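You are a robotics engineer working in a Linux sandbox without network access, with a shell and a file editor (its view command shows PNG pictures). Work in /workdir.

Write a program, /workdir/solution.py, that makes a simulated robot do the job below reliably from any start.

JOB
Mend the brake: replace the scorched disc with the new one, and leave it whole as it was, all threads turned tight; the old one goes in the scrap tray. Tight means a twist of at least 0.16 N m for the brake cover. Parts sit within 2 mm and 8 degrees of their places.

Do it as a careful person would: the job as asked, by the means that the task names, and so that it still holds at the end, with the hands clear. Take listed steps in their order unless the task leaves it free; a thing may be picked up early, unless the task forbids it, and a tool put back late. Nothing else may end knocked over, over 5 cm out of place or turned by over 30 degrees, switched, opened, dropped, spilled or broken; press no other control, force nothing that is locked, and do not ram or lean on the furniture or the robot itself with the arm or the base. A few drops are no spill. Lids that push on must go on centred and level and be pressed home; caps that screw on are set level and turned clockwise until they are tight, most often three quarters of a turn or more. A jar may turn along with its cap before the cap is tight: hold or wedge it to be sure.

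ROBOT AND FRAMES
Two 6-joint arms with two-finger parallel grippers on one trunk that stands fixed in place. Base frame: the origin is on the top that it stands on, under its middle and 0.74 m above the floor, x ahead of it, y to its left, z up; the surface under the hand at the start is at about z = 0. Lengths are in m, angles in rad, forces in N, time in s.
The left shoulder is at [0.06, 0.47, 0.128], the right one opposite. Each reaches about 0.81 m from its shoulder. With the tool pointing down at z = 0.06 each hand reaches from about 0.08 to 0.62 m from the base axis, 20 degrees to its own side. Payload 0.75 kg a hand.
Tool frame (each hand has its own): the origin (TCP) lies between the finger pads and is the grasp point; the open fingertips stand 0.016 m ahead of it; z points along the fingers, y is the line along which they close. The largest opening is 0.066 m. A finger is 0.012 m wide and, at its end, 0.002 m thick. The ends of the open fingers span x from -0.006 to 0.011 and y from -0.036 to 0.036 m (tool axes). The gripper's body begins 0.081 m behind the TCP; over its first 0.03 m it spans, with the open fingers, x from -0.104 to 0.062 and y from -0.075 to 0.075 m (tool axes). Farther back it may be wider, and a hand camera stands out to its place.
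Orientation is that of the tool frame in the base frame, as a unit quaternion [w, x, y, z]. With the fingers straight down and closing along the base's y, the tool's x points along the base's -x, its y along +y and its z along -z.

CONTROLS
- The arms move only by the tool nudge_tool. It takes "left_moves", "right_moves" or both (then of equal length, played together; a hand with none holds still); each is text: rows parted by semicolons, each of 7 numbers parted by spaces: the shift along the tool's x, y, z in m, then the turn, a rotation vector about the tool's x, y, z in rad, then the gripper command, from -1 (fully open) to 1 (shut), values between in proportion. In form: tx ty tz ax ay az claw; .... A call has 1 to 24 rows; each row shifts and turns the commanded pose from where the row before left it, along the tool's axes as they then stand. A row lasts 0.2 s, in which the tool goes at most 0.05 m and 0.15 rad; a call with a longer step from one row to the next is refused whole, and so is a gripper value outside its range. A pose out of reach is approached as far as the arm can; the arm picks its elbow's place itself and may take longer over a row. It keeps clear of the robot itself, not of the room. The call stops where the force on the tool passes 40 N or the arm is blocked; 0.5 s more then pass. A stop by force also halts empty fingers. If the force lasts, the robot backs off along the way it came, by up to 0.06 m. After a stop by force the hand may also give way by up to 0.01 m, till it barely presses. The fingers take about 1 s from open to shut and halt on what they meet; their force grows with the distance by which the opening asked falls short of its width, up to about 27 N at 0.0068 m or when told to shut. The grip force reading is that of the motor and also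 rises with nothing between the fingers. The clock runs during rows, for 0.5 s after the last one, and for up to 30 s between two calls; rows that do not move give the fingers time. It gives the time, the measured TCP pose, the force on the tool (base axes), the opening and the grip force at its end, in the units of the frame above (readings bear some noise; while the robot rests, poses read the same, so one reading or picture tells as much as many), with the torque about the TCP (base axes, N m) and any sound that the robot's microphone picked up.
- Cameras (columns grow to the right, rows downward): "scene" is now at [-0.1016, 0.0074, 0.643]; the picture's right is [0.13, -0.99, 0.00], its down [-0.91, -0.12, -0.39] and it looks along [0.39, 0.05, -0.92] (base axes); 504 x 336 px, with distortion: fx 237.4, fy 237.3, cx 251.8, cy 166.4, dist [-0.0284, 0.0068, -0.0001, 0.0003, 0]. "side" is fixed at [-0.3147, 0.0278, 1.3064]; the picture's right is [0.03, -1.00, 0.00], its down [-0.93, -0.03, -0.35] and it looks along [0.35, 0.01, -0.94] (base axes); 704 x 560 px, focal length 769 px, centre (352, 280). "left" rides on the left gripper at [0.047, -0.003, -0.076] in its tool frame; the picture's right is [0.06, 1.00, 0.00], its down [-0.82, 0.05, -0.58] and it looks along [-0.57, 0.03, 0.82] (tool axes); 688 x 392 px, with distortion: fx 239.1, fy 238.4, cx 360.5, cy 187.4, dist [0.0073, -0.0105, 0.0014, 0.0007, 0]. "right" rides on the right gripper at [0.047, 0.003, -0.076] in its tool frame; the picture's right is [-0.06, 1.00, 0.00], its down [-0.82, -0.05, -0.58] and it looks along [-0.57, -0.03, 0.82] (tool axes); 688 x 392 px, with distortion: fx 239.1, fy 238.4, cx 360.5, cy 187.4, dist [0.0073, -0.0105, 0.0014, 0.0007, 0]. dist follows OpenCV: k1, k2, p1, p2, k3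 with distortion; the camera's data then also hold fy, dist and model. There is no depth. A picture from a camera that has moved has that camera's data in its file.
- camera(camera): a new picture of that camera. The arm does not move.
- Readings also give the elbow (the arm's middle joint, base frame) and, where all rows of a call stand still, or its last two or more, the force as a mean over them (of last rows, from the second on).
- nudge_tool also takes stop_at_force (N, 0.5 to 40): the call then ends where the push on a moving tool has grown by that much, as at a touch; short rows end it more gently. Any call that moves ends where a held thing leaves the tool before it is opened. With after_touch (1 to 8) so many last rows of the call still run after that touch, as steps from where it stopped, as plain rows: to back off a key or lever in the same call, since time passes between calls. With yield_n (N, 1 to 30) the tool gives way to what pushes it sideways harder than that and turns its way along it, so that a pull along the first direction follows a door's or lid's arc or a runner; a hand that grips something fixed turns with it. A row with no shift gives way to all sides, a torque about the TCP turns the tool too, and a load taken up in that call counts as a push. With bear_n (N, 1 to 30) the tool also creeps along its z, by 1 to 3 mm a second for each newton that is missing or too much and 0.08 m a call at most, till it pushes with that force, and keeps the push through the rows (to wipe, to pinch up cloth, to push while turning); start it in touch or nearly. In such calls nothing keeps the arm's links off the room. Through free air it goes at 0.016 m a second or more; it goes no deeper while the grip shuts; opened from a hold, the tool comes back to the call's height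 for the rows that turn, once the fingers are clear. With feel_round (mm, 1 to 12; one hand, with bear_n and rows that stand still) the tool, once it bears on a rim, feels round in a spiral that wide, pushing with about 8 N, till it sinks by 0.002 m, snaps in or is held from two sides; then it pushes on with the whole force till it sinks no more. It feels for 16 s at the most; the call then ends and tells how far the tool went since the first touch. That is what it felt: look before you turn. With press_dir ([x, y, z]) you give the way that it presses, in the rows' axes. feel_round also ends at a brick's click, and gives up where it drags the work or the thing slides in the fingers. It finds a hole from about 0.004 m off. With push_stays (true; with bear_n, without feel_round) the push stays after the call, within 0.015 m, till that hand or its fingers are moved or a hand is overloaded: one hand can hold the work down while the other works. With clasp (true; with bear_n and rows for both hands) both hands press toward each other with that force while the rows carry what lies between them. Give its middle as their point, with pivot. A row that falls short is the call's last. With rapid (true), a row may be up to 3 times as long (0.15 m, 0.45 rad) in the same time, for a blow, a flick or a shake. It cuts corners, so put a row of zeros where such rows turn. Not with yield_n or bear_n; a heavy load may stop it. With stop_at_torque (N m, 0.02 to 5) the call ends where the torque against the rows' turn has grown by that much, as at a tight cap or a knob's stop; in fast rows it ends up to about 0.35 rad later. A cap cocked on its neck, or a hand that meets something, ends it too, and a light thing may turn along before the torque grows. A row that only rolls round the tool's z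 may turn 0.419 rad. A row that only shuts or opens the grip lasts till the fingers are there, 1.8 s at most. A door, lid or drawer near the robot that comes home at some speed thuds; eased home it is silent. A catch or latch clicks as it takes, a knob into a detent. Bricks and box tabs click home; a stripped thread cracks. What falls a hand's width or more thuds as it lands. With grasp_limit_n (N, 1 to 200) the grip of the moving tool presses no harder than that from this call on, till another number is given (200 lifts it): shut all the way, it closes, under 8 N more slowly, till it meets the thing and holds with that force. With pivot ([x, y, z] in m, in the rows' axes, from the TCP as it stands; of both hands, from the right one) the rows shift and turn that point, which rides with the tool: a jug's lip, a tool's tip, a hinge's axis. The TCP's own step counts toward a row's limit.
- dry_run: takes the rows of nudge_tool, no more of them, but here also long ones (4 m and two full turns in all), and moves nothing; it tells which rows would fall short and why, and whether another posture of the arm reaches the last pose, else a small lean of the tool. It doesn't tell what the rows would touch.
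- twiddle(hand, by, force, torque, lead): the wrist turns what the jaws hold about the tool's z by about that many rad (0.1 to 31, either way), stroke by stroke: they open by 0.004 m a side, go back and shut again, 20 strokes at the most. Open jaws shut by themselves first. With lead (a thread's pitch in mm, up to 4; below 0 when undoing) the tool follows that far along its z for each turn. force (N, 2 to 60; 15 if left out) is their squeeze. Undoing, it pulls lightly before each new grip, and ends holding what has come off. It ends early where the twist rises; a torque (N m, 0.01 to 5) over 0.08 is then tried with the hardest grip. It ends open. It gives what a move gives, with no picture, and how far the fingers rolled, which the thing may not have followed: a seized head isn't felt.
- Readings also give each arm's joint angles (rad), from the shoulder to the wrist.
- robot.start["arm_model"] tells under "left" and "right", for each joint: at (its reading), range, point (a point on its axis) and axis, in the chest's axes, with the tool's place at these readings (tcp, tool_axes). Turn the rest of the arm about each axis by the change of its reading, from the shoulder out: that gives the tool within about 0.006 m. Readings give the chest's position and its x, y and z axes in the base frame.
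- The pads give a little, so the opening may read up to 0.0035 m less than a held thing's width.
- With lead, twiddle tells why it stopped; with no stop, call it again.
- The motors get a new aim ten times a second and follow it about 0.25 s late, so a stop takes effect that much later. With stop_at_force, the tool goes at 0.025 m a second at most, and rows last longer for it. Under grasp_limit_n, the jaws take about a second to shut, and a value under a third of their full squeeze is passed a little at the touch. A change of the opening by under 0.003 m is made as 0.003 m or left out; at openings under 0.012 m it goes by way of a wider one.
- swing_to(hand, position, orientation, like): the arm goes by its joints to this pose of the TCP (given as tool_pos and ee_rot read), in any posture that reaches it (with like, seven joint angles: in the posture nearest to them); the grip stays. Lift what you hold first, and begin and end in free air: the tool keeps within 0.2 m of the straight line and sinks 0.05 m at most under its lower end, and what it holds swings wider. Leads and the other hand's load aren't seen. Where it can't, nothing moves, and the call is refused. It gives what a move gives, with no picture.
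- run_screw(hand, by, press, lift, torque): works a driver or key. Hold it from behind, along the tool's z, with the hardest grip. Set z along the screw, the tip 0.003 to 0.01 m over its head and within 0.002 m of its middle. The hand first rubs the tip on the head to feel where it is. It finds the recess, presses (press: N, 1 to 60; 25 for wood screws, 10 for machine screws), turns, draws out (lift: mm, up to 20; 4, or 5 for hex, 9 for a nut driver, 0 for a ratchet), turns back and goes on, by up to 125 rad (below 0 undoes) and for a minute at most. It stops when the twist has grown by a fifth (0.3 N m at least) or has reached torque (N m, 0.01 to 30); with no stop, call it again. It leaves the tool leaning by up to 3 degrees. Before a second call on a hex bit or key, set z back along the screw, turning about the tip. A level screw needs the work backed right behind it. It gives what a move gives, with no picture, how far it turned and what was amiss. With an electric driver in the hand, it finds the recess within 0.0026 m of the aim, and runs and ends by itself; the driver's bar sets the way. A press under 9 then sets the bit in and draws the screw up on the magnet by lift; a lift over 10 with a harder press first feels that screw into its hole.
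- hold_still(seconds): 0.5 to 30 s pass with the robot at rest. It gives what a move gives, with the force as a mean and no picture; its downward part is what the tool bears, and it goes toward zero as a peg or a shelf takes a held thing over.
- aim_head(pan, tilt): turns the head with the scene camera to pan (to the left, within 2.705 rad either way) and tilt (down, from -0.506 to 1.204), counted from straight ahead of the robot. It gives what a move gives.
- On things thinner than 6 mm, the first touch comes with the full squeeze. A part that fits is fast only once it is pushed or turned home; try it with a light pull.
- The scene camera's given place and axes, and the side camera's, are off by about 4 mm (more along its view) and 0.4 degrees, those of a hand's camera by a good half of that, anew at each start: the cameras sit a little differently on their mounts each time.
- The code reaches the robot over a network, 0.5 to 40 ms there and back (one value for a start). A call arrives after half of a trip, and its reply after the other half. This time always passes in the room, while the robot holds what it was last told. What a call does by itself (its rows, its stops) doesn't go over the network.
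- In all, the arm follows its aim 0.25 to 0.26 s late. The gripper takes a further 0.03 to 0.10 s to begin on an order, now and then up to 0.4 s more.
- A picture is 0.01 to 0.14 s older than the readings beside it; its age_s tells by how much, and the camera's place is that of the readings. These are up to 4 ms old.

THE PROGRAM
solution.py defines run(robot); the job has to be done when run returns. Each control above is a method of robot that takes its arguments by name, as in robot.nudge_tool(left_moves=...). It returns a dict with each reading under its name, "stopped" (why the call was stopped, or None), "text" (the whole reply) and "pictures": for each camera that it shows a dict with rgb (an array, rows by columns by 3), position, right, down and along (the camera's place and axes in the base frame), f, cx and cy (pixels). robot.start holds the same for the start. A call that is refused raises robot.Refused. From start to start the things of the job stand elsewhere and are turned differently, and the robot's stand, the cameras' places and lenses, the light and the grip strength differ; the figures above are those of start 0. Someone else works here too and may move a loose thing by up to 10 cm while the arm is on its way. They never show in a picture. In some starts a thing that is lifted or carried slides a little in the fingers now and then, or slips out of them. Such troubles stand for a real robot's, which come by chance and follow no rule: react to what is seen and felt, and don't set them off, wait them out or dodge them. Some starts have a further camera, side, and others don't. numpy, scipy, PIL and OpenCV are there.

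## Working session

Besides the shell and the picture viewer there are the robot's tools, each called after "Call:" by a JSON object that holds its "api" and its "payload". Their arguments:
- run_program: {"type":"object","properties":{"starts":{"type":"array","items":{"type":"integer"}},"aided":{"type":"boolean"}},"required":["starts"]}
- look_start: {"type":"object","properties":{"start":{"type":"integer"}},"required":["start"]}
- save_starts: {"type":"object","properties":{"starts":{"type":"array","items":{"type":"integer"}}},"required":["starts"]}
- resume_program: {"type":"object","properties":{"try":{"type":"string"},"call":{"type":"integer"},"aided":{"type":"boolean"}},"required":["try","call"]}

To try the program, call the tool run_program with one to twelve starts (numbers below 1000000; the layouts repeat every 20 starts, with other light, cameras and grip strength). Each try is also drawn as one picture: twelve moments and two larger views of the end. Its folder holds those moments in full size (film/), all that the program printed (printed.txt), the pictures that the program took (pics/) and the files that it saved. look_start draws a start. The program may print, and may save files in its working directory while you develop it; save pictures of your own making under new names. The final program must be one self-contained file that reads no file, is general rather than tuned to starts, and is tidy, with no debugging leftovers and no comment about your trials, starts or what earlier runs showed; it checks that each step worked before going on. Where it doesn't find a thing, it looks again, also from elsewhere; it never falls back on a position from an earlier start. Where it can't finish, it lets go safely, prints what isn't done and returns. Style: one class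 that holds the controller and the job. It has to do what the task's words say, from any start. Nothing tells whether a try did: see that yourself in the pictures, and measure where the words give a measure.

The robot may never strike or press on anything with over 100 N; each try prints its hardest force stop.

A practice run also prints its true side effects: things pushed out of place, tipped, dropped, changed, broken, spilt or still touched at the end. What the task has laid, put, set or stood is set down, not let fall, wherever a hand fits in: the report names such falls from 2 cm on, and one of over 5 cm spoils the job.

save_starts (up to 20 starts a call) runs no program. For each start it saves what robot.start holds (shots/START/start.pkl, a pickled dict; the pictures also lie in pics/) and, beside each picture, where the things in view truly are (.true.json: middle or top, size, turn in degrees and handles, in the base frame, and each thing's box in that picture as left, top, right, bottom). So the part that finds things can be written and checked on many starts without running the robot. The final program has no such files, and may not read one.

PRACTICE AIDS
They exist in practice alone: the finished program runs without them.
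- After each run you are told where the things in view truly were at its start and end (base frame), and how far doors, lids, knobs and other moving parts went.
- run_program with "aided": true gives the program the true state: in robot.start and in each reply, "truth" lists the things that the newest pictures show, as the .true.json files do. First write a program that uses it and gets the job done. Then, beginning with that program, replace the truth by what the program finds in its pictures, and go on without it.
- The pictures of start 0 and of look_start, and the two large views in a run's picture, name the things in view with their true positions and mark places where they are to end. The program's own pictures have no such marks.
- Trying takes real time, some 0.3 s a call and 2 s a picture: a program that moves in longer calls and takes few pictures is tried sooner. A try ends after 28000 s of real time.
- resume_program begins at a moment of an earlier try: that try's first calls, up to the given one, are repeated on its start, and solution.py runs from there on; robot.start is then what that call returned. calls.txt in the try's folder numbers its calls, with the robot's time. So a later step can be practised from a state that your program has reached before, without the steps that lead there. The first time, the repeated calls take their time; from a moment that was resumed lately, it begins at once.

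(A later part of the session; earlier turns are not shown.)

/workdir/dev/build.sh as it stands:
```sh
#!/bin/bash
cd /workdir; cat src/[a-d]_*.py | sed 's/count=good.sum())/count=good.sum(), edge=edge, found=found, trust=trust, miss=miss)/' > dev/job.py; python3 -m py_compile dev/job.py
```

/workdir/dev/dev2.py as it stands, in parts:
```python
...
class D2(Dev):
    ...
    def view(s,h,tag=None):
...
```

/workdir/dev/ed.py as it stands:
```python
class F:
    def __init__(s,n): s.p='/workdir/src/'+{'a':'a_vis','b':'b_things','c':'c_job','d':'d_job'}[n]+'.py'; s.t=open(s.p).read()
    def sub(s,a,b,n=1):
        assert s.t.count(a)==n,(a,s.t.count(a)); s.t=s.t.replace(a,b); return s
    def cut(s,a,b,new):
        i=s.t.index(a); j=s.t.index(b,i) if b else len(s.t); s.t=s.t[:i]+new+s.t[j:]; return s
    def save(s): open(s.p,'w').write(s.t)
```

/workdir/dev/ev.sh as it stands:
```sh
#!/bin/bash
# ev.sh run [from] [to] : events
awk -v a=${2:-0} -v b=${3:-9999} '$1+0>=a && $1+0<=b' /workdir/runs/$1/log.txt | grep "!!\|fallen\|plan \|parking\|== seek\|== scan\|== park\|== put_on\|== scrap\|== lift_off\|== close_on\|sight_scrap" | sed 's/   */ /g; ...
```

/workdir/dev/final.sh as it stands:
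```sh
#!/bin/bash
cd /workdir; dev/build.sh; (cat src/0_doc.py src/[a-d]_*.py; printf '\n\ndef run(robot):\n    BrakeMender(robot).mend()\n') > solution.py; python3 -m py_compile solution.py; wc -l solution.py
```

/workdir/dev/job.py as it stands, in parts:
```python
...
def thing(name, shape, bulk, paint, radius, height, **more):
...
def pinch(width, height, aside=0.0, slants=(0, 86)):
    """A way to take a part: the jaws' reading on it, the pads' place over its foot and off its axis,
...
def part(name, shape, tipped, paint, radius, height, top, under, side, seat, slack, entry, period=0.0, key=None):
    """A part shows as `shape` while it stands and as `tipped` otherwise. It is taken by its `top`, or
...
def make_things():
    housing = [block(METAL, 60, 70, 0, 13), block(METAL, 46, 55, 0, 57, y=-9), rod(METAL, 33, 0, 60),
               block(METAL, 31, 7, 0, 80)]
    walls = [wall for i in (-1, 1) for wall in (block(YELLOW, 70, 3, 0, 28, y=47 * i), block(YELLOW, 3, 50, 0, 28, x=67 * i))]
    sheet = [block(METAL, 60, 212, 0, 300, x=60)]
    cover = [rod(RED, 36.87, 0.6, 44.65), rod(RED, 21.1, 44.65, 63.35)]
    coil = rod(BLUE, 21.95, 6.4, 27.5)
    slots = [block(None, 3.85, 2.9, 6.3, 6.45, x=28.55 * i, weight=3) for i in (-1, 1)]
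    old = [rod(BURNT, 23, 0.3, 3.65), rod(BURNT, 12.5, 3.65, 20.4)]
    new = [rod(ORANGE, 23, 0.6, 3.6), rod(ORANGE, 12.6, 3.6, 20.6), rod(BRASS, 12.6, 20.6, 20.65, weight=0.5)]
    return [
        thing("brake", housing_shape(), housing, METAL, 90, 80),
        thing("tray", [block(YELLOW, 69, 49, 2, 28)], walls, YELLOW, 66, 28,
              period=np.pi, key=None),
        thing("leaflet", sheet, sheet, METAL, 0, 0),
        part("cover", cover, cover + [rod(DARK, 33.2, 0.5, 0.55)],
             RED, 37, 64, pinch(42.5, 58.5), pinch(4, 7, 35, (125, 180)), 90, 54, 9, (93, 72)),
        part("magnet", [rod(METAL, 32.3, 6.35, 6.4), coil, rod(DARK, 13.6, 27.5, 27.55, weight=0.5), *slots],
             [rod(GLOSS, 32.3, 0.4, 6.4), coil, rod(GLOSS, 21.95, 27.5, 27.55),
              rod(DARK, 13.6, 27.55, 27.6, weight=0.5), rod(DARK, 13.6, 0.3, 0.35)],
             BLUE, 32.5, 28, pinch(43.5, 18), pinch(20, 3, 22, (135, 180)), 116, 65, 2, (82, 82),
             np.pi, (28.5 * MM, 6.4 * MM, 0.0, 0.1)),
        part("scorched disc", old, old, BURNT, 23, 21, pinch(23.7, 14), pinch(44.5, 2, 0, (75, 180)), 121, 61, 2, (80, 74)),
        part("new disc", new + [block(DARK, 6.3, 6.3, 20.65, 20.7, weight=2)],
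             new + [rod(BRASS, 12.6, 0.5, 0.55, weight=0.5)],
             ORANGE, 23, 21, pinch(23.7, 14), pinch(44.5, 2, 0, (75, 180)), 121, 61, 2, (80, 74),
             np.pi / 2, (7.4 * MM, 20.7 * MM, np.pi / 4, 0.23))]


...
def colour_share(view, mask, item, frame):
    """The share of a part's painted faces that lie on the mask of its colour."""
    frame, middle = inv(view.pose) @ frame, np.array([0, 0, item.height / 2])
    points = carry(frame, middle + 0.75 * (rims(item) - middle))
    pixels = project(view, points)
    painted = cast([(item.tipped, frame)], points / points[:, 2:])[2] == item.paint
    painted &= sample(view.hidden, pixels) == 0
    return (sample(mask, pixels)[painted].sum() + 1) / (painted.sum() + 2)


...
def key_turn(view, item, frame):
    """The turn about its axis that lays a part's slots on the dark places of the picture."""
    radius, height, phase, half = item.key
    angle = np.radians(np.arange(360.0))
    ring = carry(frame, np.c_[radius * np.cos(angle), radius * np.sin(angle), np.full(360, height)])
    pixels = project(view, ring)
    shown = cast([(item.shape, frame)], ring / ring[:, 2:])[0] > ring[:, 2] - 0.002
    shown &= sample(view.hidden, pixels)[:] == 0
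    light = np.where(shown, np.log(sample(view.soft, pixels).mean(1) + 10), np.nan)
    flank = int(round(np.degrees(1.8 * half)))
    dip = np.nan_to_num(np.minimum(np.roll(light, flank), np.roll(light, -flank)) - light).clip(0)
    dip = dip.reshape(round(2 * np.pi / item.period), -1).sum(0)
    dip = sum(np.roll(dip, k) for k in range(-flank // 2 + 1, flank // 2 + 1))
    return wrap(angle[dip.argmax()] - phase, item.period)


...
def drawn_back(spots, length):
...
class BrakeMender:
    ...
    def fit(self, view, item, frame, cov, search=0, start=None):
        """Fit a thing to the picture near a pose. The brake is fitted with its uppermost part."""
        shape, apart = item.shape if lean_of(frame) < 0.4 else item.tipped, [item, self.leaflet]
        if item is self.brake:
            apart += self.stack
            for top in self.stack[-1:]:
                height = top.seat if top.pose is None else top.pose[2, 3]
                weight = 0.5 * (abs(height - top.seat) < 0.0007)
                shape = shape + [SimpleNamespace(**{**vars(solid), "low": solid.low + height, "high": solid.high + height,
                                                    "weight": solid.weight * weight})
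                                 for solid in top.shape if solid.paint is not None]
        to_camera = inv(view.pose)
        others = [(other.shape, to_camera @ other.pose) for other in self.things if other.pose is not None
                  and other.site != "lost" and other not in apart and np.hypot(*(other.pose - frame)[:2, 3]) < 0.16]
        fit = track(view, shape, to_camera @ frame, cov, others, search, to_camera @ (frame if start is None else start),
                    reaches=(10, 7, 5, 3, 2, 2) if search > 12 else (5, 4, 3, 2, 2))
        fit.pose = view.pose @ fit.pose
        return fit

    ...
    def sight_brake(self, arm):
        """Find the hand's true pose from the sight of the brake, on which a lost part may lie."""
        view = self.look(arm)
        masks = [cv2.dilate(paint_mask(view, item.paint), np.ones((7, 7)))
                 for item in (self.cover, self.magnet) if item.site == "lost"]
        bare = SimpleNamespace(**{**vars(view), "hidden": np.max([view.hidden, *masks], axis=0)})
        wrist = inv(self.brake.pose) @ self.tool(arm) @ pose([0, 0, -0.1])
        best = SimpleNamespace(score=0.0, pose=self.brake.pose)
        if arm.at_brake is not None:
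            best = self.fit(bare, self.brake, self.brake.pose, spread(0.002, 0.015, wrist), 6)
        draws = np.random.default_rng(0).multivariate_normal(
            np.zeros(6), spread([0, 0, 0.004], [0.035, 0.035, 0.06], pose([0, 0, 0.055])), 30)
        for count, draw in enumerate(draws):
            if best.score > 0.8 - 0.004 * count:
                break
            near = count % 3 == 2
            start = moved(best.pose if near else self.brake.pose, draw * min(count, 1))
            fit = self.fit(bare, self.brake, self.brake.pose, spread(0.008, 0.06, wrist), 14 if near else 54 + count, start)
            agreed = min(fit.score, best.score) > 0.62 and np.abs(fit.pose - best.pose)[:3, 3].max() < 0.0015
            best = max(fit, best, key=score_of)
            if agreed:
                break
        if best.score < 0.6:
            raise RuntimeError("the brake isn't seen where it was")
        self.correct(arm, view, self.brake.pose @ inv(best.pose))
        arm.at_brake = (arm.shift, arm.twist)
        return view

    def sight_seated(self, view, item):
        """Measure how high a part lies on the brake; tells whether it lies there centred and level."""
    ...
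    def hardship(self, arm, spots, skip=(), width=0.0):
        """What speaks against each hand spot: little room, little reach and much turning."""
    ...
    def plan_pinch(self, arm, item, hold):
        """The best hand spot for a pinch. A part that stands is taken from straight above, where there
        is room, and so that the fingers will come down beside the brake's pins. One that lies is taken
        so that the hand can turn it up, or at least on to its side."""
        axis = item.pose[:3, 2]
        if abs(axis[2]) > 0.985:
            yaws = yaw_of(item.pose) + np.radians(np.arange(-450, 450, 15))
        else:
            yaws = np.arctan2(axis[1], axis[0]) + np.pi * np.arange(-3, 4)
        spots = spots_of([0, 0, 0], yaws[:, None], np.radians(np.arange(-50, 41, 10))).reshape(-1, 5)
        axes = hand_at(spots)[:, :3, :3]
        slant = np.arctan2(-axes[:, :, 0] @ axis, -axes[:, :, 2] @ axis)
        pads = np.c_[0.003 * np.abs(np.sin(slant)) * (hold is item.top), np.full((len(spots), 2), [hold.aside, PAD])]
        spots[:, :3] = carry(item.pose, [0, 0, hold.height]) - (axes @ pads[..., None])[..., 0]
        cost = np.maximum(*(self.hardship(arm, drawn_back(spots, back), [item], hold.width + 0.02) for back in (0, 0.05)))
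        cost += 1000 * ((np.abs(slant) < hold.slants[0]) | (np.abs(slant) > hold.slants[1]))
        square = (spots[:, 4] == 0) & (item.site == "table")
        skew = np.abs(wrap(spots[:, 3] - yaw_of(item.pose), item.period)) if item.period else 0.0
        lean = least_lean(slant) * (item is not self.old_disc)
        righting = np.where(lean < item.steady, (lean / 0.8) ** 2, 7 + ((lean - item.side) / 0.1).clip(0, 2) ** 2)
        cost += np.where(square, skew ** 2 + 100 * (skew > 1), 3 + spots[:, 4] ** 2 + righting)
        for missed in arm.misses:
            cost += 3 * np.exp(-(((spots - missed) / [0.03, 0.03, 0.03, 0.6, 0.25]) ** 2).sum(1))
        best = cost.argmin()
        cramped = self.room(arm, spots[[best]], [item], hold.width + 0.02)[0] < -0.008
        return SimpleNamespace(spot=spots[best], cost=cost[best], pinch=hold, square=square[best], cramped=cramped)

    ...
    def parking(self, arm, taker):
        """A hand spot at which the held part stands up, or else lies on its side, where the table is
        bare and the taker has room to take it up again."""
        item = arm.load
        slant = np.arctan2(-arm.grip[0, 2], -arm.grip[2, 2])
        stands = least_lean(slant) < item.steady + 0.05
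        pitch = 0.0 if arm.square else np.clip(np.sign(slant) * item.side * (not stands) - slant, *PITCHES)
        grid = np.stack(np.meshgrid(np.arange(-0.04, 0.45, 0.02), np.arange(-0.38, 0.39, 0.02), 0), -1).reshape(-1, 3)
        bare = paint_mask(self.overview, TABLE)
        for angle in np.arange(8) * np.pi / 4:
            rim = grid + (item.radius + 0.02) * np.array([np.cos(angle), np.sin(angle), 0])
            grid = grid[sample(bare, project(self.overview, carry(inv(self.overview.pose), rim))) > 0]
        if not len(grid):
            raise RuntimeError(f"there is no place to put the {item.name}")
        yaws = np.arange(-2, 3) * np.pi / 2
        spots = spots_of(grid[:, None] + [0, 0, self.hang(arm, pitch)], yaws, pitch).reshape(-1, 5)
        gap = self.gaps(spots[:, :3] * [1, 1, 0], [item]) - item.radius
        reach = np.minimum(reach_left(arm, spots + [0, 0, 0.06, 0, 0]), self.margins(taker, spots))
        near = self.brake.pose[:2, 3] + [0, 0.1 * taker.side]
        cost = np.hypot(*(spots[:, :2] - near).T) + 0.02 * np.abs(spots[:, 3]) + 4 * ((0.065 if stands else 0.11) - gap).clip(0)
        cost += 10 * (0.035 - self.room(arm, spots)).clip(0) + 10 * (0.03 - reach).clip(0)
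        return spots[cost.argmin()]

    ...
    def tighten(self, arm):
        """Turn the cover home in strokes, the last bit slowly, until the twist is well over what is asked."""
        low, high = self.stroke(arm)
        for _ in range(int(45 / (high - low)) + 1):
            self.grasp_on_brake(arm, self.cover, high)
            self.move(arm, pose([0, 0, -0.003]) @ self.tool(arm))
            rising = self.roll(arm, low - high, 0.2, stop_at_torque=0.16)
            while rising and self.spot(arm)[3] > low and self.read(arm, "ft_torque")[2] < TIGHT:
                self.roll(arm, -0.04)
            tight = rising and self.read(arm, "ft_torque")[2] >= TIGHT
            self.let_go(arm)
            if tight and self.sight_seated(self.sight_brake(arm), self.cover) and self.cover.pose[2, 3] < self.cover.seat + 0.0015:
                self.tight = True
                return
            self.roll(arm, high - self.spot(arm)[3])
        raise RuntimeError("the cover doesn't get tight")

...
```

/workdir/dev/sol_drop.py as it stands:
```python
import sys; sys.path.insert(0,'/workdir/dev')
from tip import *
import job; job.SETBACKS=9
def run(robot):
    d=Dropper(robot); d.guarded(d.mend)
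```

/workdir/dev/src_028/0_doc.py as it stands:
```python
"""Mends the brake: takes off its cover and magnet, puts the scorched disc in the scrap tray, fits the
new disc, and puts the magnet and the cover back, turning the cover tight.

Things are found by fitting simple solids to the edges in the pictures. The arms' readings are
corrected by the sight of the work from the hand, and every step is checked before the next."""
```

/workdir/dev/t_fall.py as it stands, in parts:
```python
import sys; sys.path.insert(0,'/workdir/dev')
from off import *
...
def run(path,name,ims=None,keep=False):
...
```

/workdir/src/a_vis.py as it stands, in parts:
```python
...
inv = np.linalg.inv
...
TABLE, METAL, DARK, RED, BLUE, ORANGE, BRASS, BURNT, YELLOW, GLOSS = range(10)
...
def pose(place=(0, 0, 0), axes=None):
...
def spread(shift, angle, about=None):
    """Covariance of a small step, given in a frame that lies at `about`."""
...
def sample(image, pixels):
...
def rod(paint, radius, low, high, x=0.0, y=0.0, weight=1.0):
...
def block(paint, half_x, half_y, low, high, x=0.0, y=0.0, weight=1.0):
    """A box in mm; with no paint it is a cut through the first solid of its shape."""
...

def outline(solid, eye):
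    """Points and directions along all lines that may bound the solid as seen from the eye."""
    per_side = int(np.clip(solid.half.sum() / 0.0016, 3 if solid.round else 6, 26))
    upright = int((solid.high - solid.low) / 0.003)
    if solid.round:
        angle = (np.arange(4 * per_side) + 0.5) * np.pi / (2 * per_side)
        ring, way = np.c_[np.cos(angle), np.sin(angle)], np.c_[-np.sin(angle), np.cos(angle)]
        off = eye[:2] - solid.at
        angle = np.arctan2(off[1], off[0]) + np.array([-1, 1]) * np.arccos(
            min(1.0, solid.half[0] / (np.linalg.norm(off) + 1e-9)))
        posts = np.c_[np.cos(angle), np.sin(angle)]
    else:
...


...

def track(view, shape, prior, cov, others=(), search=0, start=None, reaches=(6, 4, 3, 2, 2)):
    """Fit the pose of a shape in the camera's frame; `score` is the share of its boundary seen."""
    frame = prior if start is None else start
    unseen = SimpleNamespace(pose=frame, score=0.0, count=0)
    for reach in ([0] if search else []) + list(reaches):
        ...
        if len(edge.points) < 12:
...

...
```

```bash
cd /workdir; cat > /tmp/e.py <<'E'
import sys; sys.path.insert(0,'/workdir/dev')
from ed import F
F('b').sub('''    walls = [wall for i in (-1, 1) for wall in (block(YELLOW, 70, 3, 0, 28, y=47 * i), block(YELLOW, 3, 50, 0, 28, x=67 * i))]
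''','''    walls = [block(YELLOW, 70, 3, 0, 28, y=47 * i) for i in (-1, 1)]
    walls += [block(YELLOW, 3, 50, 0, 28, x=67 * i) for i in (-1, 1)]
''').sub('''        part("scorched disc", old, old, BURNT, 23, 21, pinch(23.7, 14), pinch(44.5, 2, 0, (75, 180)), 121, 61, 2, (80, 74)),
''','''        part("scorched disc", old, old, BURNT, *disc),
''').sub('''             new + [rod(BRASS, 12.6, 0.5, 0.55, weight=0.5)],
             ORANGE, 23, 21, pinch(23.7, 14), pinch(44.5, 2, 0, (75, 180)), 121, 61, 2, (80, 74),
''','''             new + [rod(BRASS, 12.6, 0.5, 0.55, weight=0.5)], ORANGE, *disc,
''').sub('''    return [
        thing("brake"''','''    disc = (23, 21, pinch(23.7, 14), pinch(44.5, 2, 0, (75, 180)), 121, 61, 2, (80, 74))
    return [
        thing("brake"''').sub('''YELLOW, 66, 28,
              period=np.pi, key=None),''','''YELLOW, 66, 28, key=None),''').sub('''def outline''','''def outline''',0).save()
F('a').sub('''def outline(solid, eye):''','''def raised(solid, height, weight):
    return SimpleNamespace(**{**vars(solid), "low": solid.low + height, "high": solid.high + height,
                              "weight": solid.weight * weight})


def outline(solid, eye):''').save()
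F('c').cut("                shape = shape + [SimpleNamespace(","        to_camera = inv(view.pose)",'''                shape = shape + [raised(solid, height, weight) for solid in top.shape if solid.paint is not None]
''').sub('''        fit = track(view, shape, to_camera @ frame, cov, others, search, to_camera @ (frame if start is None else start),
''','''        start = frame if start is None else start
        fit = track(view, shape, to_camera @ frame, cov, others, search, to_camera @ start,
''').sub('''            fit = self.fit(bare, self.brake, self.brake.pose, spread(0.008, 0.06, wrist), 14 if near else 54 + count, start)
''','''            search = 14 if near else 54 + count
            fit = self.fit(bare, self.brake, self.brake.pose, spread(0.008, 0.06, wrist), search, start)
''').save()
F('a').sub('''def track(view, shape, prior, cov, others=(), search=0, start=None, reaches=(6, 4, 3, 2, 2)):''','''def track(view, shape, prior, cov, others, search, frame, reaches):''').sub('''    frame = prior if start is None else start
    unseen''','''    unseen''').sub('''"""Fit the pose of a shape in the camera's frame; `score` is the share of its boundary seen."""''','''"""Fit the pose of a shape in the camera's frame, beginning at `frame`; `score` is the share of its
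    boundary that lies on edges."""''').sub("shown &= sample","shown &= sample",0).save()
F('b').sub("sample(view.hidden, pixels)[:] == 0","sample(view.hidden, pixels) == 0").save()
F('d').sub('''        cost = np.maximum(*(self.hardship(arm, drawn_back(spots, back), [item], hold.width + 0.02) for back in (0, 0.05)))
''','''        jaws = hold.width + 0.02
        cost = np.maximum(*(self.hardship(arm, drawn_back(spots, back), [item], jaws) for back in (0, 0.05)))
''').sub("[item], hold.width + 0.02)[0] < -0.008","[item], jaws)[0] < -0.008").sub(
'''        cost = np.hypot(*(spots[:, :2] - near).T) + 0.02 * np.abs(spots[:, 3]) + 4 * ((0.065 if stands else 0.11) - gap).clip(0)
''','''        cost = np.hypot(*(spots[:, :2] - near).T) + 0.02 * np.abs(spots[:, 3])
        cost += 4 * ((0.065 if stands else 0.11) - gap).clip(0)
''').sub('''            if tight and self.sight_seated(self.sight_brake(arm), self.cover) and self.cover.pose[2, 3] < self.cover.seat + 0.0015:
''','''            seated = tight and self.sight_seated(self.sight_brake(arm), self.cover)
            if seated and self.cover.pose[2, 3] < self.cover.seat + 0.0015:
''').save()
E
python3 /tmp/e.py; grep -n "tray.period\|track(" src/*.py; dev/final.sh; awk 'length>120 {print FILENAME":"FNR": "$0}' src/*.py; python3 - <<'E'
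import sys; sys.path.insert(0,'/workdir/dev')
from t_fall import *
run('runs/028_start63/o/0252.pkl','cover'); run('runs/028_start65/o/0169.pkl','magnet')
E
```

```text
src/a_vis.py:278:def track(view, shape, prior, cov, others, search, frame, reaches):
src/c_job.py:254:        fit = track(view, shape, to_camera @ frame, cov, others, search, to_camera @ start,
1573 solution.py
028_start63/o/0252 cover         T 90 c2 n52 3.0s -> lean  89 sc 0.83 n109 m 1.53 low   0.5 d[-5.6 -1.5  0.7] | 2nd lean   6 sc 0.48 m 1.07
028_start65/o/0169 magnet        T  9 c2 n53 3.9s -> lean   8 sc 0.68 n211 m 1.48 low   0.6 d[-1.8 -4.7  0.1] | 2nd lean 115 sc 0.40 m 1.08
```

Call:
{"api": "run_program", "payload": {"starts": [100,101,102,103,104,105,106,107,108,109,110,111]}}

```text
start 100: the program ran to its end; ended at 432 s after 356 calls; force stops 0; side effects: none; picture: runs/030_start100/film.png
truly, at the start (base frame, m): disc middle [0.059, 0.17, 0.011], turned 77.0 degrees; brake cover middle [0.205, 0.07, 0.086], turned -90.0 degrees; brake tray top [0.136, -0.147, 0.004], turned -105.0 degrees; brake leaflet middle [0.486, 0.053, 0.133], turned -101.0 degrees; scrap tray middle [0.136, -0.147, 0.014], turned -105.0 degrees
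truly, at the end (base frame, m): disc middle [0.205, 0.07, 0.072], turned 90.0 degrees; brake cover middle [0.205, 0.07, 0.086], turned 59.0 degrees; scorched disc middle [0.136, -0.149, 0.015], turned -110.0 degrees; brake tray top [0.136, -0.147, 0.004], turned -105.0 degrees; scrap tray middle [0.136, -0.147, 0.014], turned -105.0 degrees; brake leaflet middle [0.486, 0.053, 0.133], turned -101.0 degrees
Setback: the cover left the fingers
The brake is mended.

start 101: the program ran to its end; ended at 422 s after 349 calls; force stops 0; side effects: none; picture: runs/030_start101/film.png
truly, at the start (base frame, m): disc middle [0.292, 0.144, 0.011], turned 61.0 degrees; brake cover middle [0.255, 0.02, 0.086], turned -90.0 degrees; brake tray top [0.158, -0.181, 0.004], turned -115.0 degrees; brake leaflet middle [0.518, 0.121, 0.133], turned -84.0 degrees; scrap tray middle [0.158, -0.181, 0.014], turned -115.0 degrees
truly, at the end (base frame, m): disc middle [0.255, 0.02, 0.072], turned 90.0 degrees; brake cover middle [0.255, 0.02, 0.086], turned 65.0 degrees; scorched disc middle [0.158, -0.18, 0.015], turned -109.0 degrees; brake tray top [0.158, -0.181, 0.004], turned -115.0 degrees; scrap tray middle [0.158, -0.181, 0.014], turned -115.0 degrees; brake leaflet middle [0.518, 0.121, 0.133], turned -84.0 degrees
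The brake is mended.

start 102: the program ran to its end; ended at 425 s after 345 calls; force stops 0; side effects: none; picture: runs/030_start102/film.png
truly, at the start (base frame, m): disc middle [0.146, 0.113, 0.011], turned -116.0 degrees; brake cover middle [0.255, 0.02, 0.086], turned -90.0 degrees; brake tray top [0.17, -0.147, 0.004], turned -91.0 degrees; brake leaflet middle [0.43, 0.125, 0.133], turned -83.0 degrees; scrap tray middle [0.17, -0.147, 0.014], turned -91.0 degrees
truly, at the end (base frame, m): disc middle [0.255, 0.02, 0.072], turned -90.0 degrees; brake cover middle [0.255, 0.02, 0.086], turned 49.0 degrees; scorched disc middle [0.169, -0.147, 0.015], turned -90.0 degrees; brake tray top [0.17, -0.147, 0.004], turned -91.0 degrees; scrap tray middle [0.17, -0.147, 0.014], turned -91.0 degrees; brake leaflet middle [0.43, 0.125, 0.133], turned -83.0 degrees
The brake is mended.

start 103: the program ran to its end; ended at 428 s after 347 calls; force stops 0; side effects: none; picture: runs/030_start103/film.png
truly, at the start (base frame, m): disc middle [0.262, 0.269, 0.011], turned -150.0 degrees; brake cover middle [0.205, 0.07, 0.086], turned -90.0 degrees; brake tray top [0.162, -0.138, 0.004], turned -76.0 degrees; brake leaflet middle [0.468, 0.037, 0.133], turned -96.0 degrees; scrap tray middle [0.162, -0.138, 0.014], turned -76.0 degrees
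truly, at the end (base frame, m): disc middle [0.205, 0.07, 0.072], turned -180.0 degrees; brake cover middle [0.205, 0.07, 0.086], turned 52.0 degrees; scorched disc middle [0.161, -0.136, 0.015], turned -77.0 degrees; brake tray top [0.162, -0.138, 0.004], turned -76.0 degrees; scrap tray middle [0.162, -0.138, 0.014], turned -76.0 degrees; brake leaflet middle [0.468, 0.037, 0.133], turned -96.0 degrees
The brake is mended.

start 104: the program ran to its end; ended at 441 s after 360 calls; force stops 0; side effects: none; picture: runs/030_start104/film.png
truly, at the start (base frame, m): disc middle [0.199, 0.181, 0.011], turned 51.0 degrees; brake cover middle [0.205, -0.03, 0.086], turned -90.0 degrees; brake tray top [0.097, -0.163, 0.004], turned -112.0 degrees; brake leaflet middle [0.422, -0.032, 0.133], turned -91.0 degrees; scrap tray middle [0.097, -0.163, 0.014], turned -112.0 degrees
truly, at the end (base frame, m): disc middle [0.205, -0.03, 0.072], turned 90.0 degrees; brake magnet middle [0.204, -0.03, 0.079], turned -90.0 degrees; brake cover middle [0.205, -0.03, 0.086], turned -99.0 degrees; scorched disc middle [0.097, -0.162, 0.015], turned -111.0 degrees; brake tray top [0.097, -0.163, 0.004], turned -112.0 degrees; scrap tray middle [0.097, -0.163, 0.014], turned -112.0 degrees; brake leaflet middle [0.422, -0.032, 0.133], turned -91.0 degrees
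The brake is mended.

start 105: the program ran to its end; ended at 447 s after 357 calls; force stops 0; side effects: none; picture: runs/030_start105/film.png
truly, at the start (base frame, m): disc middle [0.155, 0.197, 0.011], turned -177.0 degrees; brake cover middle [0.155, -0.03, 0.086], turned -90.0 degrees; brake tray top [0.201, -0.293, 0.004], turned -89.0 degrees; brake leaflet middle [0.428, 0.029, 0.133], turned -104.0 degrees; scrap tray middle [0.201, -0.293, 0.014], turned -89.0 degrees
truly, at the end (base frame, m): disc middle [0.155, -0.03, 0.072], turned -179.0 degrees; brake cover middle [0.155, -0.03, 0.086], turned -96.0 degrees; scorched disc middle [0.2, -0.294, 0.015], turned -90.0 degrees; brake tray top [0.201, -0.293, 0.004], turned -89.0 degrees; scrap tray middle [0.201, -0.293, 0.014], turned -89.0 degrees; brake leaflet middle [0.428, 0.029, 0.133], turned -104.0 degrees
The brake is mended.

start 106: the program ran to its end; ended at 400 s after 325 calls; force stops 0; side effects: none; picture: runs/030_start106/film.png
truly, at the start (base frame, m): disc middle [0.221, 0.19, 0.011], turned 70.0 degrees; brake cover middle [0.155, 0.02, 0.086], turned -90.0 degrees; brake tray top [0.175, -0.238, 0.004], turned -95.0 degrees; brake leaflet middle [0.398, -0.015, 0.133], turned -84.0 degrees; scrap tray middle [0.175, -0.238, 0.014], turned -95.0 degrees
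truly, at the end (base frame, m): disc middle [0.155, 0.02, 0.072], turned 0.0 degrees; brake cover middle [0.155, 0.02, 0.086], turned 66.0 degrees; scorched disc middle [0.174, -0.241, 0.015], turned -89.0 degrees; brake tray top [0.176, -0.238, 0.004], turned -95.0 degrees; scrap tray middle [0.176, -0.238, 0.014], turned -95.0 degrees; brake leaflet middle [0.398, -0.015, 0.133], turned -84.0 degrees
The brake is mended.

start 107: the program ran to its end; ended at 402 s after 329 calls; force stops 0; side effects: none; picture: runs/030_start107/film.png
truly, at the start (base frame, m): disc middle [0.098, 0.172, 0.011], turned -104.0 degrees; brake cover middle [0.205, 0.07, 0.086], turned -90.0 degrees; brake tray top [0.126, -0.131, 0.004], turned -59.0 degrees; brake leaflet middle [0.461, 0.024, 0.133], turned -87.0 degrees; scrap tray middle [0.126, -0.131, 0.014], turned -59.0 degrees
truly, at the end (base frame, m): disc middle [0.205, 0.07, 0.072], turned -90.0 degrees; brake cover middle [0.205, 0.07, 0.086], turned 47.0 degrees; scorched disc middle [0.123, -0.132, 0.015], turned -59.0 degrees; brake tray top [0.126, -0.13, 0.004], turned -59.0 degrees; scrap tray middle [0.126, -0.13, 0.014], turned -59.0 degrees; brake leaflet middle [0.461, 0.024, 0.133], turned -87.0 degrees
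The brake is mended.

start 108: the program ran to its end; ended at 419 s after 346 calls; force stops 0; side effects: none; picture: runs/030_start108/film.png
truly, at the start (base frame, m): disc middle [0.176, 0.234, 0.011], turned -4.0 degrees; brake cover middle [0.155, 0.02, 0.086], turned -90.0 degrees; brake tray top [0.084, -0.242, 0.004], turned -57.0 degrees; brake leaflet middle [0.377, 0.027, 0.133], turned -75.0 degrees; scrap tray middle [0.084, -0.242, 0.014], turned -57.0 degrees
truly, at the end (base frame, m): disc middle [0.155, 0.02, 0.072], turned -90.0 degrees; brake cover middle [0.155, 0.02, 0.086], turned 55.0 degrees; scorched disc middle [0.083, -0.245, 0.015], turned -59.0 degrees; brake tray top [0.084, -0.242, 0.004], turned -57.0 degrees; scrap tray middle [0.084, -0.242, 0.014], turned -57.0 degrees; brake leaflet middle [0.377, 0.027, 0.133], turned -75.0 degrees
The brake is mended.

start 109: the program ran to its end; ended at 456 s after 375 calls; force stops 0; side effects: none; picture: runs/030_start109/film.png
truly, at the start (base frame, m): disc middle [0.058, 0.1, 0.011], turned 77.0 degrees; brake cover middle [0.255, 0.02, 0.086], turned -90.0 degrees; brake tray top [0.178, -0.182, 0.004], turned -108.0 degrees; brake leaflet middle [0.521, 0.043, 0.133], turned -91.0 degrees; scrap tray middle [0.178, -0.182, 0.014], turned -108.0 degrees
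truly, at the end (base frame, m): disc middle [0.255, 0.02, 0.072], turned -1.0 degrees; brake cover middle [0.255, 0.02, 0.086], turned 26.0 degrees; scorched disc middle [0.178, -0.181, 0.015], turned -110.0 degrees; brake tray top [0.178, -0.182, 0.004], turned -108.0 degrees; scrap tray middle [0.178, -0.182, 0.014], turned -108.0 degrees
The brake is mended.

start 110: the program ran to its end; ended at 437 s after 356 calls; force stops 0; side effects: none; picture: runs/030_start110/film.png
truly, at the start (base frame, m): disc middle [0.096, 0.128, 0.011], turned 81.0 degrees; brake cover middle [0.155, -0.03, 0.086], turned -90.0 degrees; brake tray top [0.037, -0.155, 0.004], turned -64.0 degrees; brake leaflet middle [0.418, -0.041, 0.133], turned -102.0 degrees; scrap tray middle [0.037, -0.155, 0.014], turned -64.0 degrees
truly, at the end (base frame, m): disc middle [0.155, -0.03, 0.072], turned 90.0 degrees; brake cover middle [0.155, -0.03, 0.086], turned -99.0 degrees; scorched disc middle [0.035, -0.157, 0.015], turned -59.0 degrees; brake tray top [0.037, -0.155, 0.004], turned -64.0 degrees; scrap tray middle [0.037, -0.155, 0.014], turned -64.0 degrees; brake leaflet middle [0.418, -0.041, 0.133], turned -102.0 degrees
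The brake is mended.

start 111: the program ran to its end; ended at 442 s after 371 calls; force stops 0; side effects: none; picture: runs/030_start111/film.png
truly, at the start (base frame, m): disc middle [0.198, 0.188, 0.011], turned 125.0 degrees; brake cover middle [0.255, 0.02, 0.086], turned -90.0 degrees; brake tray top [0.145, -0.199, 0.004], turned -56.0 degrees; brake leaflet middle [0.497, 0.003, 0.133], turned -87.0 degrees; scrap tray middle [0.145, -0.199, 0.014], turned -56.0 degrees
truly, at the end (base frame, m): disc middle [0.255, 0.02, 0.072], turned 90.0 degrees; brake cover middle [0.255, 0.02, 0.086], turned 49.0 degrees; scorched disc middle [0.145, -0.197, 0.015], turned -52.0 degrees; brake tray top [0.145, -0.198, 0.004], turned -56.0 degrees; scrap tray middle [0.145, -0.198, 0.014], turned -56.0 degrees
The brake is mended.
```

```bash
cd /workdir; cp solution.py dev/fallback_030.py; cp -r src dev/src_030; ls runs/030_start104 runs/030_start104/film | head -40; tail -12 runs/030_start104/calls.txt | cut -c1-220
```

```text
runs/030_start104:
calls.txt
film
film.png
pics
printed.txt
solution.py

runs/030_start104/film:
00_0s.png
01_17s.png
02_41s.png
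03_65s.png
04_92s.png
05_117s.png
06_149s.png
07_185s.png
08_233s.png
09_291s.png
10_365s.png
11_441s.png
349 428.0 s nudge_tool
350 428.8 s nudge_tool
351 429.5 s nudge_tool
352 430.2 s nudge_tool
353 431.0 s nudge_tool
354 431.9 s nudge_tool
355 432.9 s nudge_tool
356 434.2 s nudge_tool
357 435.1 s nudge_tool
358 435.1 s camera
359 439.8 s nudge_tool
360 440.7 s nudge_tool
```

View /workdir/runs/030_start104/film.png

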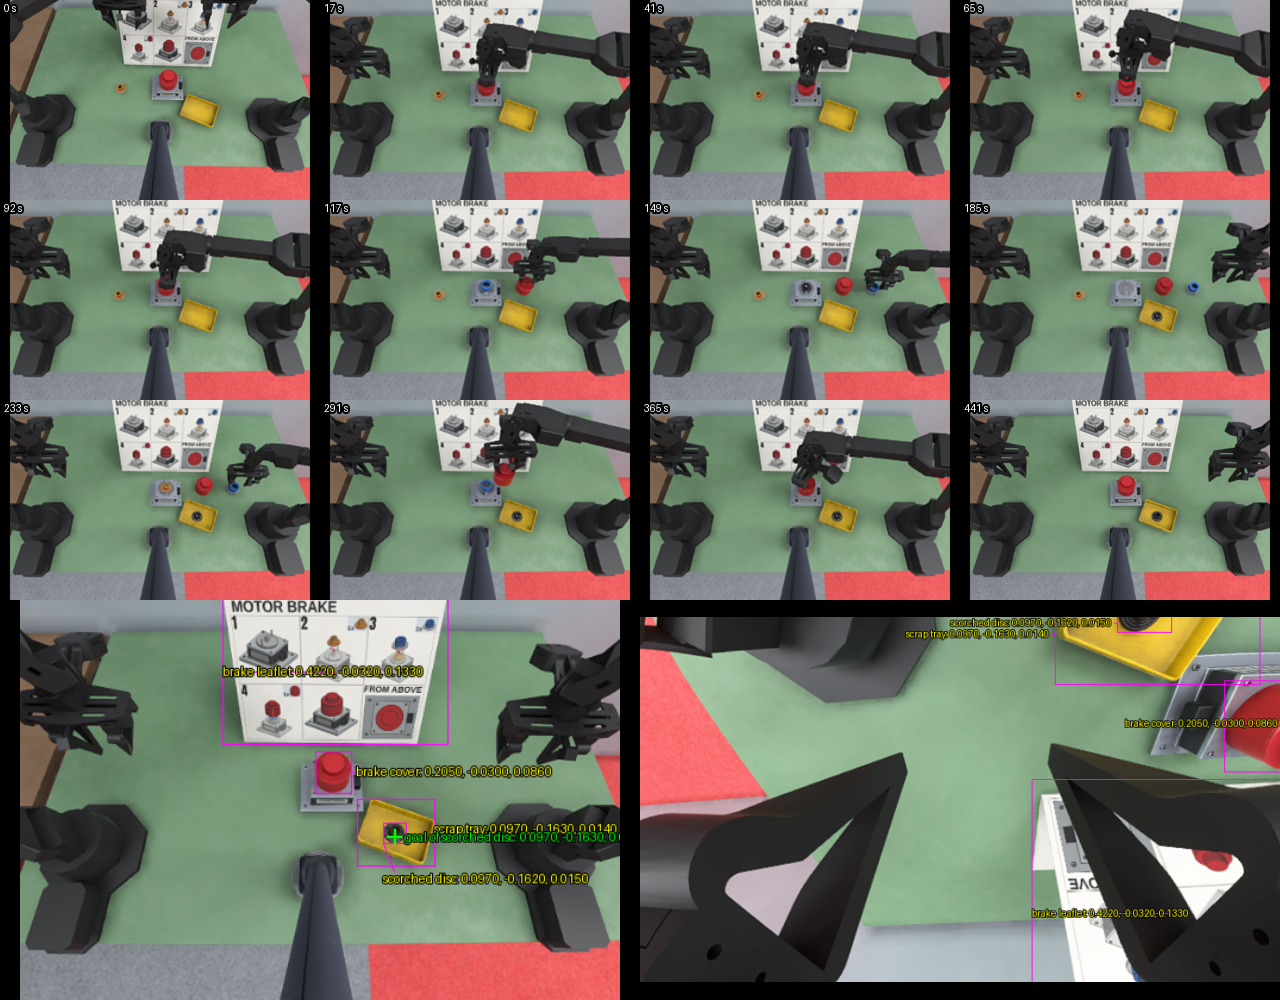

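```bash
cd /workdir; dev/ev.sh 029_start36 0 999 150 | grep -n "plan\|!!\|fallen" | head -30; cp dev/sol_drop.py solution.py
```

```text
16: 162 plan left new disc table [101.7 112. 23.] [15.1 0.] cost 0.08 w24 room 31 True
17: 162 plan right new disc table [102.2 111.1 23.] [120.1 -10.] cost 3.15 w24 room 33 False
18: 163 plan left new disc table [101.7 112. 23.] [15.1 0.] cost 0.08 w24 room 31 True
19: 166 plan left new disc table [111.9 112.9 23.] [-1.5 0.] cost 0.02 w24 room 31 True
20: 169 plan left new disc table [204.2 85.9 23.] [88.3 0.] cost 0.08 w24 room 31 True
21: 171 plan left new disc table [202.7 89.4 23.] [90.3 0.] cost 0.00 w24 room 32 True
22: 173 plan left new disc table [202.1 89.4 23.] [88.9 0.] cost 0.00 w24 room 33 True
25: 210 plan left magnet table [-16. -155. 26.1] [-150.6 -40.] cost 5.28 w44 room 18 False
26: 210 plan right magnet table [-19.8 -157.1 27.] [-0.6 0.] cost 0.00 w44 room 45 True
27: 212 plan right magnet table [-19.8 -157.1 27.] [-0.6 0.] cost 0.00 w44 room 45 True
28: 215 plan right magnet table [-19.8 -155.4 27.] [-0.8 0.] cost 0.00 w44 room 45 True
29: 218 plan right magnet table [-20.2 -156.3 27.] [-0.5 0.] cost 0.00 w44 room 45 True
32: 254 plan left cover table [277.8 -236.3 66.] [-61.1 -50.] cost 15.79 w42 room 1 False
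33: 254 plan right cover table [280.4 -241. 67.5] [-1.1 0.] cost 0.00 w42 room 39 True
34: 254 plan right cover table [280.4 -241. 67.5] [-1.1 0.] cost 0.00 w42 room 39 True
35: 258 plan right cover table [281.3 -241.6 67.5] [-1.1 0.] cost 0.00 w42 room 39 True
36: 260 plan right cover table [281.2 -241.1 67.5] [-1. 0.] cost 0.00 w42 room 38 True
```

Call:
{"api": "run_program", "payload": {"starts": [60,62,63,65,70,72,83,84,85,86], "aided": true}}

```text
start 60: the program ran to its end; ended at 589 s after 464 calls; force stops 0; side effects: brake worn was dropped, not set down; picture: runs/031_start60/film.png
truly, at the start (base frame, m): disc middle [0.059, 0.17, 0.011], turned 77.0 degrees; brake cover middle [0.205, 0.07, 0.086], turned -90.0 degrees; brake tray top [0.136, -0.147, 0.004], turned -105.0 degrees; brake leaflet middle [0.486, 0.053, 0.133], turned -101.0 degrees; scrap tray middle [0.136, -0.147, 0.014], turned -105.0 degrees
truly, at the end (base frame, m): disc middle [0.205, 0.07, 0.072], turned 0.0 degrees; brake cover middle [0.205, 0.07, 0.086], turned 29.0 degrees; scorched disc middle [0.142, -0.109, 0.015], turned -98.0 degrees; brake tray top [0.136, -0.147, 0.004], turned -105.0 degrees; scrap tray middle [0.136, -0.147, 0.014], turned -105.0 degrees; brake leaflet middle [0.486, 0.053, 0.133], turned -101.0 degrees
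Setback: practice drop of the magnet
Setback: practice drop of the scorched disc
Setback: practice drop of the new disc
The brake is mended.
calls 464 real 530

start 62: the program ran to its end; ended at 615 s after 475 calls; force stops 0; side effects: brake worn was dropped, not set down; picture: runs/031_start62/film.png
truly, at the start (base frame, m): disc middle [0.146, 0.113, 0.011], turned -116.0 degrees; brake cover middle [0.255, 0.02, 0.086], turned -90.0 degrees; brake tray top [0.17, -0.147, 0.004], turned -91.0 degrees; brake leaflet middle [0.43, 0.125, 0.133], turned -83.0 degrees; scrap tray middle [0.17, -0.147, 0.014], turned -91.0 degrees
truly, at the end (base frame, m): disc middle [0.255, 0.02, 0.072], turned -90.0 degrees; brake cover middle [0.255, 0.02, 0.086], turned 152.0 degrees; scorched disc middle [0.164, -0.153, 0.015], turned -88.0 degrees; brake tray top [0.167, -0.15, 0.004], turned -91.0 degrees; scrap tray middle [0.167, -0.15, 0.014], turned -91.0 degrees; brake leaflet middle [0.43, 0.125, 0.133], turned -83.0 degrees
Setback: practice drop of the cover
Setback: the cover left the fingers
Setback: practice drop of the scorched disc
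Setback: practice drop of the scorched disc
The brake is mended.
calls 475 real 540

start 63: the program ran to its end; ended at 766 s after 629 calls; force stops 0; side effects: none; picture: runs/031_start63/film.png
truly, at the start (base frame, m): disc middle [0.262, 0.269, 0.011], turned -150.0 degrees; brake cover middle [0.205, 0.07, 0.086], turned -90.0 degrees; brake tray top [0.162, -0.138, 0.004], turned -76.0 degrees; brake leaflet middle [0.468, 0.037, 0.133], turned -96.0 degrees; scrap tray middle [0.162, -0.138, 0.014], turned -76.0 degrees
truly, at the end (base frame, m): disc middle [0.205, 0.07, 0.072], turned 180.0 degrees; brake cover middle [0.205, 0.07, 0.086], turned 174.0 degrees; scorched disc middle [0.161, -0.137, 0.015], turned -81.0 degrees; brake tray top [0.162, -0.137, 0.004], turned -76.0 degrees; scrap tray middle [0.162, -0.137, 0.014], turned -76.0 degrees; brake leaflet middle [0.468, 0.037, 0.133], turned -96.0 degrees
Setback: practice drop of the cover
Setback: practice drop of the cover
Setback: practice drop of the cover
The brake is mended.
calls 629 real 634

start 65: the program ran to its end; ended at 542 s after 308 calls; force stops 0; side effects: brake worn was dropped, not set down; picture: runs/031_start65/film.png
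truly, at the start (base frame, m): disc middle [0.155, 0.197, 0.011], turned -177.0 degrees; brake cover middle [0.155, -0.03, 0.086], turned -90.0 degrees; brake tray top [0.201, -0.293, 0.004], turned -89.0 degrees; brake leaflet middle [0.428, 0.029, 0.133], turned -104.0 degrees; scrap tray middle [0.201, -0.293, 0.014], turned -89.0 degrees
truly, at the end (base frame, m): disc middle [0.155, 0.197, 0.011], turned -177.0 degrees; brake magnet middle [0.374, -0.322, 0.014], turned -46.0 degrees; brake cover middle [-0.007, -0.199, 0.032], turned 112.0 degrees; scorched disc middle [0.163, -0.129, 0.016], turned 93.0 degrees; brake tray top [0.201, -0.293, 0.004], turned -89.0 degrees; scrap tray middle [0.201, -0.293, 0.014], turned -89.0 degrees; brake leaflet middle [0.448, 0.019, 0.133], turned -98.0 degrees
Setback: practice drop of the cover
Setback: practice drop of the magnet
Setback: practice drop of the scorched disc
Setback: there is no room to take the scorched disc
Setback: the scorched disc isn't where it was
Setback: there is no room to take the scorched disc
Setback: the scorched disc isn't where it was
Setback: there is no room to take the scorched disc
Setback: the scorched disc isn't where it was
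Not done: the new disc isn't in the brake; the magnet isn't in the brake; the cover isn't in the brake; the scorched disc isn't in the scrap tray; the cover isn't tight
calls 308 real 649

start 70: the program ran to its end; ended at 719 s after 545 calls; force stops 0; side effects: none; picture: runs/031_start70/film.png
truly, at the start (base frame, m): disc middle [0.096, 0.128, 0.011], turned 81.0 degrees; brake cover middle [0.155, -0.03, 0.086], turned -90.0 degrees; brake tray top [0.037, -0.155, 0.004], turned -64.0 degrees; brake leaflet middle [0.418, -0.041, 0.133], turned -102.0 degrees; scrap tray middle [0.037, -0.155, 0.014], turned -64.0 degrees
truly, at the end (base frame, m): disc middle [0.096, 0.128, 0.011], turned 81.0 degrees; brake magnet middle [0.158, -0.262, 0.033], turned -90.0 degrees; brake cover middle [0.094, -0.262, 0.032], turned -124.0 degrees; scorched disc middle [0.155, -0.03, 0.072], turned -90.0 degrees; brake tray top [0.037, -0.155, 0.004], turned -64.0 degrees; scrap tray middle [0.037, -0.155, 0.014], turned -64.0 degrees; brake leaflet middle [0.418, -0.041, 0.133], turned -102.0 degrees
Setback: practice drop of the cover
Setback: practice drop of the magnet
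Setback: the magnet isn't to be seen
Setback: the magnet isn't to be seen
Setback: the magnet isn't to be seen
Not done: the new disc isn't in the brake; the magnet isn't in the brake; the cover isn't in the brake; the scorched disc isn't in the scrap tray; the cover isn't tight
calls 545 real 681

start 72: the program ran to its end; ended at 565 s after 436 calls; force stops 0; side effects: brake worn was dropped, not set down; picture: runs/031_start72/film.png
truly, at the start (base frame, m): disc middle [0.132, 0.186, 0.011], turned -137.0 degrees; brake cover middle [0.155, 0.07, 0.086], turned -90.0 degrees; brake tray top [0.123, -0.126, 0.004], turned -106.0 degrees; brake leaflet middle [0.404, 0.147, 0.133], turned -84.0 degrees
truly, at the end (base frame, m): disc middle [0.155, 0.07, 0.072], turned -90.0 degrees; brake cover middle [0.155, 0.07, 0.086], turned 125.0 degrees; scorched disc middle [0.114, -0.116, 0.015], turned 66.0 degrees; brake tray top [0.123, -0.126, 0.004], turned -106.0 degrees; scrap tray middle [0.123, -0.126, 0.014], turned -106.0 degrees; brake leaflet middle [0.404, 0.147, 0.133], turned -84.0 degrees
Setback: practice drop of the cover
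Setback: practice drop of the scorched disc
Setback: practice drop of the magnet
The brake is mended.
calls 436 real 525

start 83: the program ran to its end; ended at 1119 s after 677 calls; force stops 0; side effects: none; picture: runs/031_start83/film.png
truly, at the start (base frame, m): disc middle [0.262, 0.269, 0.011], turned -150.0 degrees; brake cover middle [0.205, 0.07, 0.086], turned -90.0 degrees; brake tray top [0.162, -0.138, 0.004], turned -76.0 degrees; brake leaflet middle [0.468, 0.037, 0.133], turned -96.0 degrees; scrap tray middle [0.162, -0.138, 0.014], turned -76.0 degrees
truly, at the end (base frame, m): disc middle [0.205, 0.07, 0.072], turned -90.0 degrees; brake cover middle [0.205, 0.07, 0.086], turned 66.0 degrees; scorched disc middle [0.16, -0.138, 0.015], turned -77.0 degrees; brake tray top [0.162, -0.138, 0.004], turned -76.0 degrees; scrap tray middle [0.162, -0.138, 0.014], turned -76.0 degrees; brake leaflet middle [0.468, 0.037, 0.133], turned -96.0 degrees
Setback: the magnet left the fingers
Setback: the magnet isn't where it was
Setback: the magnet isn't where it was
The brake is mended.
calls 677 real 1132

start 84: the program ran to its end; ended at 470 s after 375 calls; force stops 0; side effects: brake worn was dropped, not set down; picture: runs/031_start84/film.png
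truly, at the start (base frame, m): disc middle [0.199, 0.181, 0.011], turned 51.0 degrees; brake cover middle [0.205, -0.03, 0.086], turned -90.0 degrees; brake tray top [0.096, -0.163, 0.004], turned -112.0 degrees; brake leaflet middle [0.422, -0.032, 0.133], turned -91.0 degrees; scrap tray middle [0.096, -0.163, 0.014], turned -112.0 degrees
truly, at the end (base frame, m): disc middle [0.205, -0.03, 0.072], turned 86.0 degrees; brake magnet middle [0.204, -0.03, 0.079], turned 90.0 degrees; brake cover middle [0.205, -0.03, 0.086], turned -78.0 degrees; scorched disc middle [0.115, -0.13, 0.015], turned -105.0 degrees; brake tray top [0.096, -0.163, 0.004], turned -112.0 degrees; scrap tray middle [0.096, -0.163, 0.014], turned -112.0 degrees; brake leaflet middle [0.422, -0.032, 0.133], turned -91.0 degrees
Setback: practice drop of the magnet
Setback: practice drop of the scorched disc
Setback: practice drop of the cover
The brake is mended.
calls 375 real 414

start 85: the program ran to its end; ended at 873 s after 712 calls; force stops 0; side effects: none; picture: runs/031_start85/film.png
truly, at the start (base frame, m): disc middle [0.155, 0.197, 0.011], turned -177.0 degrees; brake cover middle [0.155, -0.03, 0.086], turned -90.0 degrees; brake tray top [0.201, -0.293, 0.004], turned -89.0 degrees; brake leaflet middle [0.428, 0.029, 0.133], turned -103.0 degrees; scrap tray middle [0.201, -0.293, 0.014], turned -89.0 degrees
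truly, at the end (base frame, m): disc middle [0.155, -0.03, 0.072], turned 180.0 degrees; brake magnet middle [0.154, -0.03, 0.079], turned 90.0 degrees; brake cover middle [0.155, -0.03, 0.086], turned -85.0 degrees; scorched disc middle [0.214, -0.293, 0.015], turned -88.0 degrees; brake tray top [0.202, -0.293, 0.004], turned -89.0 degrees; scrap tray middle [0.202, -0.293, 0.014], turned -89.0 degrees; brake leaflet middle [0.428, 0.029, 0.133], turned -103.0 degrees
Setback: practice drop of the magnet
Setback: the magnet isn't where it was
Setback: practice drop of the scorched disc
Setback: the magnet left the fingers
Setback: practice drop of the magnet
Setback: the magnet doesn't go down into its place
Setback: the magnet doesn't go down into its place
Setback: the magnet left the fingers
The brake is mended.
calls 712 real 761

start 86: the program ran to its end; ended at 771 s after 592 calls; force stops 0; side effects: none; picture: runs/031_start86/film.png
truly, at the start (base frame, m): disc middle [0.221, 0.19, 0.011], turned 70.0 degrees; brake cover middle [0.155, 0.02, 0.086], turned -90.0 degrees; brake tray top [0.175, -0.238, 0.004], turned -95.0 degrees; brake leaflet middle [0.398, -0.015, 0.133], turned -84.0 degrees; scrap tray middle [0.175, -0.238, 0.014], turned -95.0 degrees
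truly, at the end (base frame, m): disc middle [0.155, 0.02, 0.072], turned 180.0 degrees; brake cover middle [0.155, 0.02, 0.086], turned -134.0 degrees; scorched disc middle [0.176, -0.24, 0.015], turned -1.0 degrees; brake tray top [0.175, -0.243, 0.004], turned -94.0 degrees; scrap tray middle [0.175, -0.243, 0.014], turned -94.0 degrees; brake leaflet middle [0.398, -0.015, 0.133], turned -84.0 degrees
Setback: practice drop of the cover
Setback: practice drop of the magnet
Setback: practice drop of the scorched disc
The brake is mended.
calls 592 real 685
```

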